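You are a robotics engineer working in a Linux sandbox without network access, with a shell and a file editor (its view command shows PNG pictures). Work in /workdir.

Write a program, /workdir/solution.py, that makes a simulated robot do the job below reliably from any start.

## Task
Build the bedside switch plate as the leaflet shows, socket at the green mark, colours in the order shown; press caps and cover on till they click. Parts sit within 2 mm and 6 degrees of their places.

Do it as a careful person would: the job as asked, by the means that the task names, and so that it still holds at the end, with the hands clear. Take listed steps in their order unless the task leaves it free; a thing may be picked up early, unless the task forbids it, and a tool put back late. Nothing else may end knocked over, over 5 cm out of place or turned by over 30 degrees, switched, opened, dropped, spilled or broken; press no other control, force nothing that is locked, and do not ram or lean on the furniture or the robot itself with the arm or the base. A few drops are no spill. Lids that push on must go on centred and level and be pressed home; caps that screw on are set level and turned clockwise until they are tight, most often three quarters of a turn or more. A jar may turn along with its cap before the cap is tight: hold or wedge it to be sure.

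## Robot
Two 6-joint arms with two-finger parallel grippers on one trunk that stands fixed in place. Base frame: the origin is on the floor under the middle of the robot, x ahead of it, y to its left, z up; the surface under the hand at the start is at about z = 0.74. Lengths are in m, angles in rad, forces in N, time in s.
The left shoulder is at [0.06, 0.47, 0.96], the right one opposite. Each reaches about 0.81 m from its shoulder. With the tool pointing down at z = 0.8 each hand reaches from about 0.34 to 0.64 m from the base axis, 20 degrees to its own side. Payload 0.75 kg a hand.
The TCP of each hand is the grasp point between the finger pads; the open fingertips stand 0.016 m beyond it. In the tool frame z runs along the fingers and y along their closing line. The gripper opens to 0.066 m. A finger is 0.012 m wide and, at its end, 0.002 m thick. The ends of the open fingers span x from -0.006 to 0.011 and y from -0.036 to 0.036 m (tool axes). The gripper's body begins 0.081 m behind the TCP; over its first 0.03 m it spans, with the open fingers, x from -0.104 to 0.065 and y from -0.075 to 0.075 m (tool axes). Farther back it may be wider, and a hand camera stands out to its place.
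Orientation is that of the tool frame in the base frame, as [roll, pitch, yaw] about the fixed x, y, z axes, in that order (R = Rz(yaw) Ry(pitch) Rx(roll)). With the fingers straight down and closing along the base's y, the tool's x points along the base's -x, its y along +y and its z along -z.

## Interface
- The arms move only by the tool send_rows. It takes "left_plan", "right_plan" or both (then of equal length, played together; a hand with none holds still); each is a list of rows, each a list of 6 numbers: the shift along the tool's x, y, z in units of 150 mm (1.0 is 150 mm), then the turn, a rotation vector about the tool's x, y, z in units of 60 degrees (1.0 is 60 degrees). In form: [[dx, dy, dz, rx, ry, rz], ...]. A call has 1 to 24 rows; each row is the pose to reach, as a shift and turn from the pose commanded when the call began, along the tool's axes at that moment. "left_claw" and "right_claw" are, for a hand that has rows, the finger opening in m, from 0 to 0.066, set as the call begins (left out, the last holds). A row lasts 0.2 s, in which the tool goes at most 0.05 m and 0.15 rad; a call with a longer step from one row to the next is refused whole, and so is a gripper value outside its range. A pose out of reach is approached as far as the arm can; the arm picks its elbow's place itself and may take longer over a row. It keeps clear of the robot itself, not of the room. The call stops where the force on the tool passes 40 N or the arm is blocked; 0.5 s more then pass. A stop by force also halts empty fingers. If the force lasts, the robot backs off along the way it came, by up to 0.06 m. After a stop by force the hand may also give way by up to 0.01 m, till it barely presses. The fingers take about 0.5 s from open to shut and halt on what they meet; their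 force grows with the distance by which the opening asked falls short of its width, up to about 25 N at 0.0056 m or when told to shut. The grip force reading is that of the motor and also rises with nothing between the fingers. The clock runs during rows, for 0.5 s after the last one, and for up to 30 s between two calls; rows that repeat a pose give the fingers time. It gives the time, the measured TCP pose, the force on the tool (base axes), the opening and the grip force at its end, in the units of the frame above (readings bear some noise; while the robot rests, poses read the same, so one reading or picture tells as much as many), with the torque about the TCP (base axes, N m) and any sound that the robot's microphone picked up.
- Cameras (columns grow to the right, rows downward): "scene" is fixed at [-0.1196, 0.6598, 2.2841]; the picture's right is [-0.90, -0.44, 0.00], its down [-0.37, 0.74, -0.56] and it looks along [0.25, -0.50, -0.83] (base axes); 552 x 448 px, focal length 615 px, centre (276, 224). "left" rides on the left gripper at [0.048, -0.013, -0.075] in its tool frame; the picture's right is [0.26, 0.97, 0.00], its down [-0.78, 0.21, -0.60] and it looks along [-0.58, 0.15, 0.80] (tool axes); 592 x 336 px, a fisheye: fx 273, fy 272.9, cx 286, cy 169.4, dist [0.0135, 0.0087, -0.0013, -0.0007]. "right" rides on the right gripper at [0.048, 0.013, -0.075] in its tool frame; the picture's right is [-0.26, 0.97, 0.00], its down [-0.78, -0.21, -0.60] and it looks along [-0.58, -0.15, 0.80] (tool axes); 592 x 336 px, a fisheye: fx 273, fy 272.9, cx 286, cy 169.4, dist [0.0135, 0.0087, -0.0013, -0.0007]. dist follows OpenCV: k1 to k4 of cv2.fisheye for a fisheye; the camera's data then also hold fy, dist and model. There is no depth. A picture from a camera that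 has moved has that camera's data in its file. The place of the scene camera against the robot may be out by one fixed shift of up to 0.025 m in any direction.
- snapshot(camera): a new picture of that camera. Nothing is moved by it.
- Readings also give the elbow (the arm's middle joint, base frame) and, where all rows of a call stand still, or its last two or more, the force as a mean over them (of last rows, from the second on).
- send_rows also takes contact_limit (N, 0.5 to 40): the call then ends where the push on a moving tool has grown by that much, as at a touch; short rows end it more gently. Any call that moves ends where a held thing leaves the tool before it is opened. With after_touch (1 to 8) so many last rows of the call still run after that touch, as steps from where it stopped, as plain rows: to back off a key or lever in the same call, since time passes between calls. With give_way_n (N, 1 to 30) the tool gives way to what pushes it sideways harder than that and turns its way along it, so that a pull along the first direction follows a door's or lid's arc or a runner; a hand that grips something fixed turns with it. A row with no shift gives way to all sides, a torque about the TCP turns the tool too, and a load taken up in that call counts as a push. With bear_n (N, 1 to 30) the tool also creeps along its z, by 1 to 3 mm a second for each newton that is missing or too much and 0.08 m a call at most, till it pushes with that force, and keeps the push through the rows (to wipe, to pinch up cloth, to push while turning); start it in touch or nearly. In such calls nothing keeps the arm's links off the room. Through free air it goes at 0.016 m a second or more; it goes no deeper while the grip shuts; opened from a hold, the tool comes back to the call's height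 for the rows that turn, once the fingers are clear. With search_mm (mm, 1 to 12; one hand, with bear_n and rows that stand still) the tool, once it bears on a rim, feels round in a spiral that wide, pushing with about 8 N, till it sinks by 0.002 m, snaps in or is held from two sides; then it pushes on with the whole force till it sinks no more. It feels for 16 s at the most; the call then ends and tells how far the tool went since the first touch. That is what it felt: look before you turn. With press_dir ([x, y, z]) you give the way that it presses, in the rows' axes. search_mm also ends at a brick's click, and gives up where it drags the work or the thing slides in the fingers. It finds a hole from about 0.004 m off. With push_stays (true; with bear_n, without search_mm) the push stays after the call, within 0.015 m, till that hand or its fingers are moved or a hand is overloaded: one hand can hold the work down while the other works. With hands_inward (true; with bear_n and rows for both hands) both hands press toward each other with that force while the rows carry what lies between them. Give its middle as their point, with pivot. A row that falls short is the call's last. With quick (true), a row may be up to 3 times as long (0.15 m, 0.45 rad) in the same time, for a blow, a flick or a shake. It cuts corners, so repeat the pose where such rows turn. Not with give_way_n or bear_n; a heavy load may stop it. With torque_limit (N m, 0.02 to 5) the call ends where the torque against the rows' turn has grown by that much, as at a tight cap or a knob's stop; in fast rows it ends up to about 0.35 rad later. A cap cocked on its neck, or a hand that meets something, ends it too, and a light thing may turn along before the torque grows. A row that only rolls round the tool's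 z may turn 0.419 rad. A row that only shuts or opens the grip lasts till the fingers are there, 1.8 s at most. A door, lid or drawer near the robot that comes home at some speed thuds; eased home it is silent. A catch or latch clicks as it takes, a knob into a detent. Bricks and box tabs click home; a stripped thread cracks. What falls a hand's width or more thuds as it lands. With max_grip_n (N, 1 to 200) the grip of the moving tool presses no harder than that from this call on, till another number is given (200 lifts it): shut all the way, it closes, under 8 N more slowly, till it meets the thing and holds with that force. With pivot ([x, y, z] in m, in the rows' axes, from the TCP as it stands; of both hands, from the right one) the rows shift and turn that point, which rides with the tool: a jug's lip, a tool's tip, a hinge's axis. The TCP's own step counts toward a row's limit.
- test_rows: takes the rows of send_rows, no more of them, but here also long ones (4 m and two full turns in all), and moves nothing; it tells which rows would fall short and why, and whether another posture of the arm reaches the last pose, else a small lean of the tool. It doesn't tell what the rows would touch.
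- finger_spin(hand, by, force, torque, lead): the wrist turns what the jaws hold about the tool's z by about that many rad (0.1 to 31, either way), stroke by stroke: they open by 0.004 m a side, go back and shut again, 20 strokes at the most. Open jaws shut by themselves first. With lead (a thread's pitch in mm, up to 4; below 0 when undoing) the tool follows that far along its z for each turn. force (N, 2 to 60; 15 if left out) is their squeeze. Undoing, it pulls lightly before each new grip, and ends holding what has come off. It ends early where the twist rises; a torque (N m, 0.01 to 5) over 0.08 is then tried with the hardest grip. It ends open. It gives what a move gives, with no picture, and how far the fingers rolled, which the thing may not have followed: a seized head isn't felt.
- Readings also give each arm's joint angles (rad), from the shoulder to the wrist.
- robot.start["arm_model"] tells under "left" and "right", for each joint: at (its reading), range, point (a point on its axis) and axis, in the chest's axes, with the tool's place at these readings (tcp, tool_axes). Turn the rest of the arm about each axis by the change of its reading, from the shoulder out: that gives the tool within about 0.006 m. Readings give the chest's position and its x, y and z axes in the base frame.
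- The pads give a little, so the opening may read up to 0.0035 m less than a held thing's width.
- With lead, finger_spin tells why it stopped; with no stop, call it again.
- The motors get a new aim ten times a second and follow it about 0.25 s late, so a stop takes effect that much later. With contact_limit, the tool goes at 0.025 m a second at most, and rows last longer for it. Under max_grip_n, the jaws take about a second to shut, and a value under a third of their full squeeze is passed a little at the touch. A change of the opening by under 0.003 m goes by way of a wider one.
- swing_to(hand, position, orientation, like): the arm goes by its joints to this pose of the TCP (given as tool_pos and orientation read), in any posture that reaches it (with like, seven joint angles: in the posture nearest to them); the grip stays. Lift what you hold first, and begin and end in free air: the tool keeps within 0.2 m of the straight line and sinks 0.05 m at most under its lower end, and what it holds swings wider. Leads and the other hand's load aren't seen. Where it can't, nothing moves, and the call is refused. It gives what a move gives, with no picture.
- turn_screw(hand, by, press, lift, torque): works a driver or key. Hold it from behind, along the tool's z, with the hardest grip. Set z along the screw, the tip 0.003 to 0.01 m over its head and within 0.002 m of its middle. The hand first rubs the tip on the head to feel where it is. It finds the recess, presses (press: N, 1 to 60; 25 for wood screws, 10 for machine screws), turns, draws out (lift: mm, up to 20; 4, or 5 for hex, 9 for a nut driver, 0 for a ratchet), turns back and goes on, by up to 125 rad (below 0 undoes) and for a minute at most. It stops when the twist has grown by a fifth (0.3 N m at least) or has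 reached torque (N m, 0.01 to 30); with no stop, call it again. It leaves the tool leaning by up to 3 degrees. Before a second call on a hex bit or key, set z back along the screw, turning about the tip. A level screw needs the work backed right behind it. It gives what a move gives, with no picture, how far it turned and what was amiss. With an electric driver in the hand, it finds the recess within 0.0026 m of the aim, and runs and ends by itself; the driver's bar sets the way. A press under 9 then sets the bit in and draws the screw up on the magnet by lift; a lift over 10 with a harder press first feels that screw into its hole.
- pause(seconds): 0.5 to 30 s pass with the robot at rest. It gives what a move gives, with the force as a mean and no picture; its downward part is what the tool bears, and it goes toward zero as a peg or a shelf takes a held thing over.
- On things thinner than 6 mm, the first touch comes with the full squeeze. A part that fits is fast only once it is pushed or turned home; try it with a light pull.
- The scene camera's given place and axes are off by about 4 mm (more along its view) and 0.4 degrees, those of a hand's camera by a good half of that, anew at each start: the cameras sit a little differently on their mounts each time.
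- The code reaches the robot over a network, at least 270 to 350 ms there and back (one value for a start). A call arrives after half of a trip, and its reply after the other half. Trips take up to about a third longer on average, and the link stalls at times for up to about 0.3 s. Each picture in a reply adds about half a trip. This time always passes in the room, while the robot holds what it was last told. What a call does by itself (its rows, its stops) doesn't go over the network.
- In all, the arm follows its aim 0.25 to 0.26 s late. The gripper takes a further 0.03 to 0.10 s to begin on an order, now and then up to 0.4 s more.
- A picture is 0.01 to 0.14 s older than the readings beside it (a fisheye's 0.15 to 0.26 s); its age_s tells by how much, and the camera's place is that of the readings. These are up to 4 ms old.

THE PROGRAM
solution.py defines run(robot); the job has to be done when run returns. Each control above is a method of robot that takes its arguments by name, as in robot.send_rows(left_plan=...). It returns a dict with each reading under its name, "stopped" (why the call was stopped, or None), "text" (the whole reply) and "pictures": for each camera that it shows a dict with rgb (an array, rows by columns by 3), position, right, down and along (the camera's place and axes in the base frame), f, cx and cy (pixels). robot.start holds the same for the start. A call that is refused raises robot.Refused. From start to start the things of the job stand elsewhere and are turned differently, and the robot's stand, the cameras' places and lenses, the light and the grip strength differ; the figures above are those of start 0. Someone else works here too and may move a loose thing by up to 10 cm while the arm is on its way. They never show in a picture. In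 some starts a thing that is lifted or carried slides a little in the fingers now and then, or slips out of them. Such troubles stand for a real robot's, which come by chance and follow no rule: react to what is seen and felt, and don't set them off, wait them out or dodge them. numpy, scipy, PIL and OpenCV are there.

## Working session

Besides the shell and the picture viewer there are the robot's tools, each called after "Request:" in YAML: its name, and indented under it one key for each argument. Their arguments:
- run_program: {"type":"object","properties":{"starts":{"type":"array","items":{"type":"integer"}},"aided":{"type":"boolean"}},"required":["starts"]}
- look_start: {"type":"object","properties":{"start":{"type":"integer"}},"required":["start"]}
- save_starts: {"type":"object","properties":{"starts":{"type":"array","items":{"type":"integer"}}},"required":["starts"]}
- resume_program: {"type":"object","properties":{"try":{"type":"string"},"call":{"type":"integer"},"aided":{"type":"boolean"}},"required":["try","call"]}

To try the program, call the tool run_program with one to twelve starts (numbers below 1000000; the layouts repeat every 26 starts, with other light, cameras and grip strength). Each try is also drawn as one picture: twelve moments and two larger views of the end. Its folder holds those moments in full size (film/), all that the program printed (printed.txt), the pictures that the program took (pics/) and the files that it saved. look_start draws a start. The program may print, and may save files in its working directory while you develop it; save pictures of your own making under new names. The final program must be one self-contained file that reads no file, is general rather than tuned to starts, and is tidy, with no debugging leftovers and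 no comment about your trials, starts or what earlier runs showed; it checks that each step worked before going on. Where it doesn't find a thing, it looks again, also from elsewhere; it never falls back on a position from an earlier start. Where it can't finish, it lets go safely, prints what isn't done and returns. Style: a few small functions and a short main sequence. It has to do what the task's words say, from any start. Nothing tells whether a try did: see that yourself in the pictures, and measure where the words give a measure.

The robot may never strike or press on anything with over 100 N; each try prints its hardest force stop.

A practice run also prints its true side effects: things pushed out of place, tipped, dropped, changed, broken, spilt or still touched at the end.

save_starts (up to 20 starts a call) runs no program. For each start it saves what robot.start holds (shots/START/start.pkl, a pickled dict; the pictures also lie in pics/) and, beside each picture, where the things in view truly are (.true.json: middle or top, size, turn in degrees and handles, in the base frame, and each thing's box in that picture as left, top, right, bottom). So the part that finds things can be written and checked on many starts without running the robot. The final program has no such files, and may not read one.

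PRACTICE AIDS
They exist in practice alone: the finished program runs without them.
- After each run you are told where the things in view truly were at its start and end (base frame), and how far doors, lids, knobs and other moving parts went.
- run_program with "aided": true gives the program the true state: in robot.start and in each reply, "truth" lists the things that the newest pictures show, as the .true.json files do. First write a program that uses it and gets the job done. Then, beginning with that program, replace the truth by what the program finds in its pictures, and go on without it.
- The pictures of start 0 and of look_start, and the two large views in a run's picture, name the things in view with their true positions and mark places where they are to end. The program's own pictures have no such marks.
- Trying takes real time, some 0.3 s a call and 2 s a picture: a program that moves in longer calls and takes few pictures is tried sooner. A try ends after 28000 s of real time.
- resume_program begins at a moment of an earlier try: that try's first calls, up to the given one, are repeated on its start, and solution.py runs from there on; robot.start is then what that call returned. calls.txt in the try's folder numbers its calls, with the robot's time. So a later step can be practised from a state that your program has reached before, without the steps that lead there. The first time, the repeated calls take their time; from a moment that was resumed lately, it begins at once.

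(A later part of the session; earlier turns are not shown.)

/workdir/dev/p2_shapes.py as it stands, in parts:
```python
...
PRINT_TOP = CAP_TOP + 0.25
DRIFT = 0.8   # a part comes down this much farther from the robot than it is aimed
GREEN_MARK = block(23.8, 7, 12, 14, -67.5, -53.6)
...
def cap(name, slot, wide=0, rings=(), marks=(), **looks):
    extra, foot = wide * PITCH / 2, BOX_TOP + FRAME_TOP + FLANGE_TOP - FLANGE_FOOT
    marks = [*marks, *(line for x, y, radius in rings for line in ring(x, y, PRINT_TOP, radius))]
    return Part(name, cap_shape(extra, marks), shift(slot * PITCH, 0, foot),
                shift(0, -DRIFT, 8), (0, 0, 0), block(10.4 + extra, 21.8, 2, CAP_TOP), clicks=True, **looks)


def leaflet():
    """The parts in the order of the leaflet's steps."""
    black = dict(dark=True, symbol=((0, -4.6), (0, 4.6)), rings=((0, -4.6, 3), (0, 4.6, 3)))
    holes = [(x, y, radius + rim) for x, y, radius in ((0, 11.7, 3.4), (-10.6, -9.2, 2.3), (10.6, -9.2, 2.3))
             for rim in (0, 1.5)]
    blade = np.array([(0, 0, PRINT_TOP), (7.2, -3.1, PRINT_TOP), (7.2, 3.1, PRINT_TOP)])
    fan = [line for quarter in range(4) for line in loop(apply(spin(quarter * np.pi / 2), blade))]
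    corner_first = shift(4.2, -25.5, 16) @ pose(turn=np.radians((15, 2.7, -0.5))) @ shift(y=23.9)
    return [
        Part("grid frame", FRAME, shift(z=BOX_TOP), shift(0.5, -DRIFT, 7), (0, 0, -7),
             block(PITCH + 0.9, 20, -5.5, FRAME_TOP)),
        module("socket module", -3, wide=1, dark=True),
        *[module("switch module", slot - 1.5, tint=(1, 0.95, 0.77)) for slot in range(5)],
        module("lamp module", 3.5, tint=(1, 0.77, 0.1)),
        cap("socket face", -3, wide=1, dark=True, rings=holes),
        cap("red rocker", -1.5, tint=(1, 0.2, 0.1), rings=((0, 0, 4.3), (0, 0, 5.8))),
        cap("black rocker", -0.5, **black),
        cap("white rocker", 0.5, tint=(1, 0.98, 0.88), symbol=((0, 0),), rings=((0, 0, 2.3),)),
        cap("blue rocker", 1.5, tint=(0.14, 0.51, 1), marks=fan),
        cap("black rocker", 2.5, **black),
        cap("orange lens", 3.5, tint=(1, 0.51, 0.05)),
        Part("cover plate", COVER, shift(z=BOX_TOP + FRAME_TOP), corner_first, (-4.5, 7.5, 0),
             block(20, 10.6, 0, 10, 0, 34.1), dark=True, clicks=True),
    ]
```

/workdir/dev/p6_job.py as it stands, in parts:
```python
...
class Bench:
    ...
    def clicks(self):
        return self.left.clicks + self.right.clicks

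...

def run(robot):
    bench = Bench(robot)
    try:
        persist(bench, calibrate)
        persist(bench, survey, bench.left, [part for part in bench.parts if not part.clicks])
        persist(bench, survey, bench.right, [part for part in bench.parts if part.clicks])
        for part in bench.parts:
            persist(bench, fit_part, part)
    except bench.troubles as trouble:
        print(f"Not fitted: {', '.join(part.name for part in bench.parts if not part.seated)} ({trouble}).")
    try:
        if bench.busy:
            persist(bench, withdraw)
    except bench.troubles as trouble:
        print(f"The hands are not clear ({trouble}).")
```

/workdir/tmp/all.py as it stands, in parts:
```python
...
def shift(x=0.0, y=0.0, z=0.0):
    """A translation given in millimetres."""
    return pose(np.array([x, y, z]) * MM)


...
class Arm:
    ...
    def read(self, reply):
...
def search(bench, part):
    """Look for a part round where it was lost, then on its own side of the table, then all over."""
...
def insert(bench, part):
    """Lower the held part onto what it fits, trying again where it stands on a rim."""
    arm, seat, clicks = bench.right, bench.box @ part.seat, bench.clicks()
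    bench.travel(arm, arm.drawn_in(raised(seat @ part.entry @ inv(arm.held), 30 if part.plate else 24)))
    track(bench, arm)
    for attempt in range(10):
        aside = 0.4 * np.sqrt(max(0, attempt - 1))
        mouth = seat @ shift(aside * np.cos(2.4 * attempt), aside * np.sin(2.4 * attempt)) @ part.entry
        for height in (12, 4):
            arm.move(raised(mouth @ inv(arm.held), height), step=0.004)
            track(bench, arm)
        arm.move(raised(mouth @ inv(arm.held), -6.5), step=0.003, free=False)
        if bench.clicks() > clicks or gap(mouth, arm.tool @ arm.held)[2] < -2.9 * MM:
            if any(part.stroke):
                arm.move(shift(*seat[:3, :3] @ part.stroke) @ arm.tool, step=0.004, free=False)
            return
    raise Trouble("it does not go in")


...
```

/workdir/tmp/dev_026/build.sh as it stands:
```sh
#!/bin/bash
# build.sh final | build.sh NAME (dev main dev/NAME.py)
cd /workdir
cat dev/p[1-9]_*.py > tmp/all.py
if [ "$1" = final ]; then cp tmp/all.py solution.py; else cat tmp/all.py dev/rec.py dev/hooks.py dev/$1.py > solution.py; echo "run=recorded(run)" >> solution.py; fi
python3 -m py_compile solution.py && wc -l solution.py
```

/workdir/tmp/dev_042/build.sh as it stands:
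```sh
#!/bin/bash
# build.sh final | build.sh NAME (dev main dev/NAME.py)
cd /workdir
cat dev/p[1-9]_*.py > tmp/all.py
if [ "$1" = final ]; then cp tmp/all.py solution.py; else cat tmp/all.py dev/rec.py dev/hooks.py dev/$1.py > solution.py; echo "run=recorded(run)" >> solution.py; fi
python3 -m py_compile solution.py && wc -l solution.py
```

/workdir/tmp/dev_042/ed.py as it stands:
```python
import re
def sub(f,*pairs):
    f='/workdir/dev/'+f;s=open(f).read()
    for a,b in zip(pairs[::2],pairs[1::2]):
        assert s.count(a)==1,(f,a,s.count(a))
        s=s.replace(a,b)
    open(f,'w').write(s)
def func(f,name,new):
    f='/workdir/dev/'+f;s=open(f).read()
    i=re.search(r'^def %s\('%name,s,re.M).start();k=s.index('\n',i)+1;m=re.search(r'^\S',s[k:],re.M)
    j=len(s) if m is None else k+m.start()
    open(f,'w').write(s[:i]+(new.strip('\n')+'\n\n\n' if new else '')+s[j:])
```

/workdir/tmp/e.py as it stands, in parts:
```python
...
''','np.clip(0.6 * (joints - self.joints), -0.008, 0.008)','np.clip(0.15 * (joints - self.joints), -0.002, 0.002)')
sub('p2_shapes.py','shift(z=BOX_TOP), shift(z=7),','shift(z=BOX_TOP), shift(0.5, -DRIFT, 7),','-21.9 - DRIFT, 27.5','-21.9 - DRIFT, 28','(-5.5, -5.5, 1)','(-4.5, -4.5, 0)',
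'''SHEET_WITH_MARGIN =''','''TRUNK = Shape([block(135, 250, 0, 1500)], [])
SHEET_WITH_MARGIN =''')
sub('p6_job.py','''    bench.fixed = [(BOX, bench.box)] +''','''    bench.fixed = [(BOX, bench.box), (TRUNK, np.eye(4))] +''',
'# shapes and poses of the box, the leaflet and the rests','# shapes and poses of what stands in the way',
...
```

```bash
cd /workdir; export SRC=tmp/all.py OMP_NUM_THREADS=1; python3 - <<'E'
import sys
sys.path.insert(0,'dev')
from ed import *
sub('p2_shapes.py','DRIFT = 0.8 ','DRIFT = 1.2 ','shift(0, -DRIFT, 8)','shift(0.7, -DRIFT, 8)','shift(0.5, -DRIFT, 7)','shift(0.5, -0.8, 7)')
sub('p6_job.py','aside = 0.4 * np.sqrt','aside = 0.55 * np.sqrt')
E
awk '$1>=108 && $1<=124' runs/045_start289/dev.txt | grep -v ' cal ' | cut -c1-150; echo;  awk '$1>=176 && $1<=235' runs/045_start294/dev.txt | grep -v ' cal ' | awk '$1>=200 || $2!="move"' | cut -c1-170; python3 tmp/a2.py 045 0.62 full 294:203 294:205 294:209 294:216 294:222 294:228 294:230 294:234
```

```text
 108 move r [401.8 -155.4 771.1] miss [0.3 0.2 0.2 -0.0 0.0 0.1] F [-1 -0 -2] o20.5
 110 move r [388.6 -155.0 798.3] miss [0.2 0.7 0.6 0.4 0.1 -0.0] F [8 10 -11] o29.6
 110 PLAN socket module left lean52 s4 yaw-90 [408 -39] room 17 24 slack 0.13 0.50
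 110 PICK socket module left [648 36 740 -0 -0 -102] z [0.769 -0.173 -0.615] 44.0
 112 move r [416.1 -394.6 876.6] miss [-0.0 -0.4 -0.3 -0.1 -0.1 -0.1] F [-1 1 -8] o65.7
 113 move l [590.4 48.9 804.4] miss [0.8 1.8 -0.7 -0.1 0.1 0.4] F [-11 10 7] o65.7
 114 locate 0.87 [1.2 2.3 -0.0 1.7 0.6 0.9]
 115 move l [617.9 40.6 781.9] miss [0.5 1.7 -0.2 -0.1 0.2 0.3] F [-12 14 8] o61.6
 116 locate 0.81 [0.3 -0.2 0.3 0.1 0.1 0.7]
 116 TROUBLE out of the left arm's reach
 116 NOTE recover
 118 move l [618.2 42.7 815.4] miss [-0.5 -0.4 3.0 -0.2 -0.0 -0.1] F [10 -10 -9] o65.7
 119 PLAN socket module left lean52 s9 yaw-90 [408 -39] room 13 25 slack 0.12 0.46
 119 PICK socket module left [650 34 740 2 -1 -101] z [0.793 -0.148 -0.591] 44.0
 120 move l [584.8 46.0 803.5] miss [0.4 -0.4 4.0 -0.6 -0.2 0.1] F [12 -16 -9] o65.7
 121 locate 0.89 [-0.7 -0.1 -0.1 -0.1 0.1 -0.6]
 122 move l [612.7 41.8 782.8] miss [-0.4 0.0 -0.3 -0.2 0.2 0.1] F [-13 12 8] o61.6
 123 locate 0.84 [-0.1 -0.6 0.2 0.2 -0.0 0.5]
 124 move l [627.9 38.8 771.0] miss [-0.5 0.3 -0.8 -0.1 0.2 -0.1] F [-14 15 7] o61.6

 178 NOTE p9:1:0
 178 PLAN switch module left lean35 s-4 yaw-105 [343 -1] room -12 24 slack 0.54 0.88
 178 PICK switch module left [582 131 740 0 0 -67] z [0.567 0.087 -0.819] 32.47110290212286
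 181 TROUBLE it is not where it was seen
 181 locate 0.36 [24.5 29.1 0.9 0.1 -0.1 -15.9]
 181 NOTE recover
 184 SIGHT switch module 
 184 SURVEY 0s switch m[404 63 -98]; switch m[324 144 -60]; switch m[415 -8 -112]; switch m[404 120 -95]; lamp mod[495 10 -84]; socket f[606 -425 -73]; red rock[384 -546 
 200 SIGHT switch module 41[662 127 -71] 38[404 63 -99] 38[416 -8 -111] 37[403 121 -94] 35[322 140 -60] 30[328 143 -59] 22[655 127 -0] 22[579 -12 -6] 20[392 119 -93] 20[3
 200 SURVEY 109s switch m[662 127 -71]; switch m[404 63 -98]; switch m[324 144 -60]; switch m[415 -8 -112]; switch m[404 120 -95]; lamp mod[495 10 -84]; socket f[606 -425
 200 PLAN switch module left lean45 s-4 yaw-130 [361 -56] room -16 14 slack 0.09 0.19
 200 PICK switch module left [662 127 740 0 0 -71] z [0.661 -0.249 -0.708] 45.046702447170105
 202 move l [621.5 142.4 808.9] miss [-2.2 2.3 -4.0 0.6 0.5 0.1] F [-15 10 7] o65.9
 203 locate 0.71 [4.2 -1.3 2.2 0.3 -1.1 -1.6]
 204 move l [644.5 130.5 786.0] miss [-3.2 -0.1 -1.1 0.3 0.4 0.1] F [-20 13 6] o54.0
 205 locate 0.68 [0.4 -0.2 0.3 0.2 0.3 0.2]
 206 move l [657.5 124.4 772.3] miss [-1.3 0.0 -0.9 -0.2 0.3 -0.4] F [-23 16 6] o54.0
 208 move l [656.7 125.4 783.2] miss [-0.8 0.5 7.3 -0.3 -0.3 -0.0] F [-1 -0 -6] o20.4
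 209 track 0.36 [-0.5 -0.3 0.4 6.2 1.5 -1.3]
 209 TROUBLE it is not seen in the hand
 211 NOTE recover
 213 move l [656.2 125.6 827.5] miss [-1.2 0.5 4.3 -0.2 -0.2 0.1] F [13 -9 -8] o20.4
 216 move l [611.5 144.4 783.3] miss [4.4 -0.8 7.7 -0.9 -0.7 0.3] F [-4 2 7] o20.3
 217 track 0.36 [0.3 2.9 -4.6 0.2 0.3 -0.2]
 218 move l [608.9 144.1 770.8] miss [-0.1 -3.5 3.4 -0.4 -0.4 0.1] F [-20 16 9] o20.3
 219 move l [608.7 140.6 774.3] miss [-0.8 0.0 -0.6 0.1 0.4 0.0] F [-8 6 -0] o20.3
 221 move l [594.5 136.2 800.3] miss [2.5 -2.2 4.7 -0.5 -0.2 -0.0] F [19 -16 -8] o29.3
 221 PLAN switch module left lean35 s-4 yaw-120 [343 -1] room 0 21 slack 0.60 0.41
 221 PICK switch module left [618 146 742 0 -1 -72] z [0.571 -0.128 -0.811] 40.929353802500756
 223 move l [582.8 154.0 817.8] miss [-1.2 1.0 -2.3 0.2 0.2 -0.1] F [4 -3 4] o65.9
 224 TROUBLE it is not where it was seen
 224 locate 0.70 [6.6 17.4 -0.3 -0.2 1.0 -11.6]
 224 NOTE recover
 226 move l [581.1 155.8 849.1] miss [-0.4 -0.1 4.0 -0.2 -0.2 -0.0] F [-1 1 -8] o65.9
 227 PLAN switch module left lean40 s-4 yaw-105 [343 -1] room -8 22 slack 0.52 0.83
 227 PICK switch module left [636 145 742 1 0 -84] z [0.640 -0.091 -0.763] 32.47110290212286
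 228 move l [596.9 150.5 814.8] miss [-1.8 1.8 -0.4 0.1 0.1 0.2] F [1 -0 4] o65.9
 229 locate 0.69 [-0.0 0.7 0.2 0.4 -0.1 0.3]
 230 move l [619.6 147.4 788.2] miss [-2.6 0.1 -2.9 0.2 0.4 0.0] F [-18 14 6] o41.0
 231 locate 0.72 [0.3 0.0 0.4 0.4 0.4 -0.1]
 232 move l [632.4 145.1 773.4] miss [-1.8 -1.0 -2.9 0.0 0.5 -0.0] F [-20 15 5] o41.0
 234 move l [632.0 144.7 783.1] miss [1.3 -0.9 5.9 -0.1 -0.3 0.1] F [21 -16 -10] o19.5
 235 track 0.67 [0.2 4.3 0.8 0.5 -0.6 -2.9]
```

View /workdir/tmp/a.png

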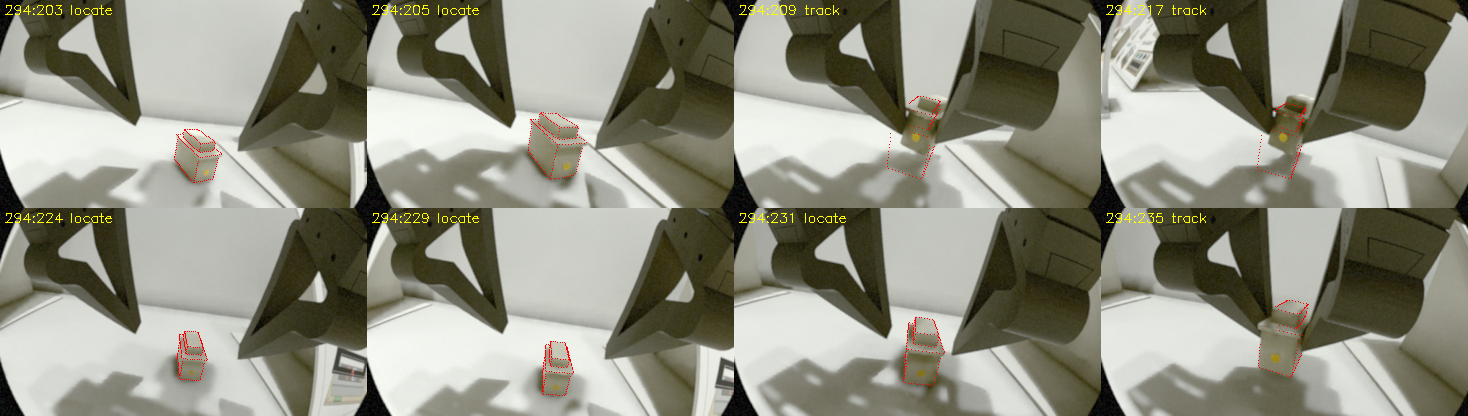

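```bash
cd /workdir; python3 - <<'E'
import glob,re
out=[]
for f in sorted(glob.glob('runs/0[34]*/dev.txt')+glob.glob('runs/029*/dev.txt')):
    L=open(f).read().split('\n')
    for i,l in enumerate(L):
        m=re.search(r'PLAN (\w+) \w+ (\w+) lean(\d+) (s\S+ )?yaw(-?\d+)',l)
        if m and 'PICK' in L[i+1]:
            y=int(m[5]);a=(y+45)%90-45
            if a:
                t=next((x for x in L[i+2:] if ' track ' in x or 'TROUBLE' in x),'')
                if 'where it was seen' not in t: out.append((abs(a),f[5:17],m[1][:4],m[2][0],m[3],m[4],y,t[5:60]))
for o in sorted(out):
    if o[0]>15 or int(o[4])>30: print(*o)
print(len(out))
E
```

```text
15 029_start203 sock r 50 s-1  -75 track 0.63 [-0.6 3.4 -0.0 0.5 -0.0 -2.4]
15 029_start206 sock l 35 s-4  -105 track 0.65 [-0.0 3.1 0.0 0.3 -0.1 1.0]
15 029_start211 sock l 45 s-4  -105 track 0.50 [0.5 5.0 0.0 0.8 -0.6 1.9]
15 030_start219 sock l 35 s-4  -165 track 0.46 [-4.8 0.6 3.1 1.1 3.3 -1.1]
15 035_start237 sock l 45 s-4  -105 track 0.65 [-0.2 3.6 0.9 -0.1 0.8 2.1]
15 035_start245 sock l 35 s-4  -165 track 0.53 [-2.6 0.0 0.4 0.7 -0.5 -1.1]
15 035_start258 sock l 35 s-4  -105 track 0.44 [0.3 2.2 1.2 0.3 -1.8 3.4]
15 037_start273 swit l 35 s-4  -75 track 0.53 [-1.6 1.8 0.2 8.9 1.9 -3.2]
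15 043_start307 sock r 50 s-1  -75 track 0.61 [-0.4 3.4 0.2 -0.1 -0.4 -2.5]
15 045_start294 swit l 40 s-4  -105 track 0.67 [0.2 4.3 0.8 0.5 -0.6 -2.9]
15 045_start297 sock l 35 s-4  -165 track 0.61 [2.2 0.7 1.1 0.4 0.1 -1.1]
15 045_start299 swit l 35 s-4  -75 track 0.53 [-1.3 -2.2 1.3 0.9 1.3 -1.8]
15 045_start300 sock l 35 s-4  -105 track 0.63 [-1.1 -4.2 0.7 0.0 -0.9 2.8]
40 034_start216 swit l 52 s6  -130 track 0.66 [-0.5 2.8 -0.6 -4.5 0.4 2.4]
40 045_start294 swit l 45 s-4  -130 track 0.36 [-0.5 -0.3 0.4 6.2 1.5 -1.3]
40 045_start297 swit l 35 s-4  -130 track 0.78 [0.2 -3.9 1.0 -0.2 -0.3 0.4]
18
```

```bash
cd /workdir; cat tmp/c2.py; python3 tmp/c2.py '0[234]*' | cut -c1-220 | head -40; grep -l 'slipped out' runs/0*/dev.txt | tr '\n' ' '; echo; cat runs/0[34]*/dev.txt runs/029*/dev.txt | grep TROUBLE | cut -c14-70 | sed 's/row [0-9]*/row/' | sort | uniq -c | sort -rn
```

```text
# slip-outs: where, and how the part came to lie
import sys,pickle,re,glob,numpy as np
for d in sorted(glob.glob('runs/'+sys.argv[1])):
    try: st,calls=pickle.load(open(f'{d}/log.pkl','rb'))
    except Exception: continue
    L=open(f'{d}/dev.txt').read().split('\n')
    for i,(n,k,r) in enumerate(calls):
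        if 'left the tool' in r['text']:
            pk=[l for l in L if ' PICK ' in l and int(l[:4])<=i][-1];name=pk.split()[2]+' '+pk.split()[3];sd='right' if 'right_plan' in k else 'left'
            nx=next(c[2] for c in calls[i:] if c[0]=='snapshot');sc=[c[2] for c in calls[i:i+3] if c[0]=='snapshot']
            T=[t for s in sc for t in s.get('truth') or [] if name in t['name']]
            t=min(T,key=lambda t:np.linalg.norm(np.subtract(t['centre'],r[sd+'_tool_pos'])[:2]),default={})
            print(d[5:],i+1,'+%d'%(i+1-int(pk[:4])),name,re.findall(r'row \d+',r['text'])[0],'of',len(k[sd+'_plan']),'tool',r[sd+'_tool_pos'],'o',r[sd+'_opening'],[t.get(k) for k in('centre','yaw','tilt','foot_top_z')],'gf',calls[i-2][2].get(sd+'_grasp_force'))
021_start79 216 +27 switch module row 1 of 7 tool [0.4853, -0.1829, 0.8359] o 0.0 [[0.485, -0.179, 0.79], -90.0, 0, [0.773, 0.808]] gf None
021_start82 105 +10 socket module row 9 of 12 tool [0.4241, -0.0653, 0.8566] o 0.0 [[0.375, -0.016, 0.761], -92.0, 85, [0.738, 0.785]] gf 33.4
021_start87 201 +10 switch module row 14 of 14 tool [0.4849, -0.1994, 0.8622] o 0.0 [[0.486, -0.201, 0.804], -90.0, 34, [0.777, 0.83]] gf 27.9
023_start89 124 +10 socket module row 10 of 18 tool [0.4367, -0.0204, 0.8489] o 0.0 [[0.505, 0.041, 0.761], -64.0, 85, [0.738, 0.785]] gf 33.0
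025_start87 120 +10 socket module row 8 of 22 tool [0.5882, -0.0615, 0.9058] o 0.0 [[0.62, -0.042, 0.762], -119.0, 87, [0.739, 0.784]] gf 27.8
026_start159 525 +9 cover plate row 9 of 21 tool [0.3455, -0.2977, 0.868] o 0.0 [None, None, None, None] gf 32.8
029_start202 68 +9 grid frame row 8 of 15 tool [0.3764, -0.1037, 0.8478] o 0.0 [[0.31, -0.057, 0.754], -100.0, 0, [0.752, 0.757]] gf 22.3
029_start204 92 +11 socket module row 11 of 24 tool [0.4876, 0.068, 0.8261] o 0.0 [[0.512, 0.054, 0.757], 55.0, 0, [0.74, 0.775]] gf None

     39 it is not where it was seen
     21 no hand reaches the switch module
     14 the right arm stopped: stopped in row (right hand): the
      9 sabotage
      6 the left arm stopped: stopped in row (left hand): the a
      3 out of the left arm's reach
      1 the right hand does not reach it
      1 the right arm stopped: stopped in row (right hand): th
      1 the left arm stopped: stopped in row (left hand): the 
      1 the hand is blocked
      1 the fingers did not close on it
      1 it is not seen in the hand
      1 it does not lie in its place
      1 it does not go in
      1 it does not go down
```

```bash
cd /workdir; python3 - <<'E'
import sys
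sys.path.insert(0,'dev')
from ed import *
sub('p6_job.py','''        print(f"Not fitted: {', '.join(part.name for part in bench.parts if not part.seated)} ({trouble}).")
''','''        report(bench, trouble)
''','''def run(robot):
''','''def report(bench, trouble):
    print(f"Not fitted: {', '.join(part.name for part in bench.parts if not part.seated)} ({trouble}).")
    if bench.clicks() < sum(part.clicks and part.seated for part in bench.parts):
        print("A cap that was fitted has come loose again.")


def run(robot):
''')
E
dev/build.sh m3
```

```text
1486 solution.py
```

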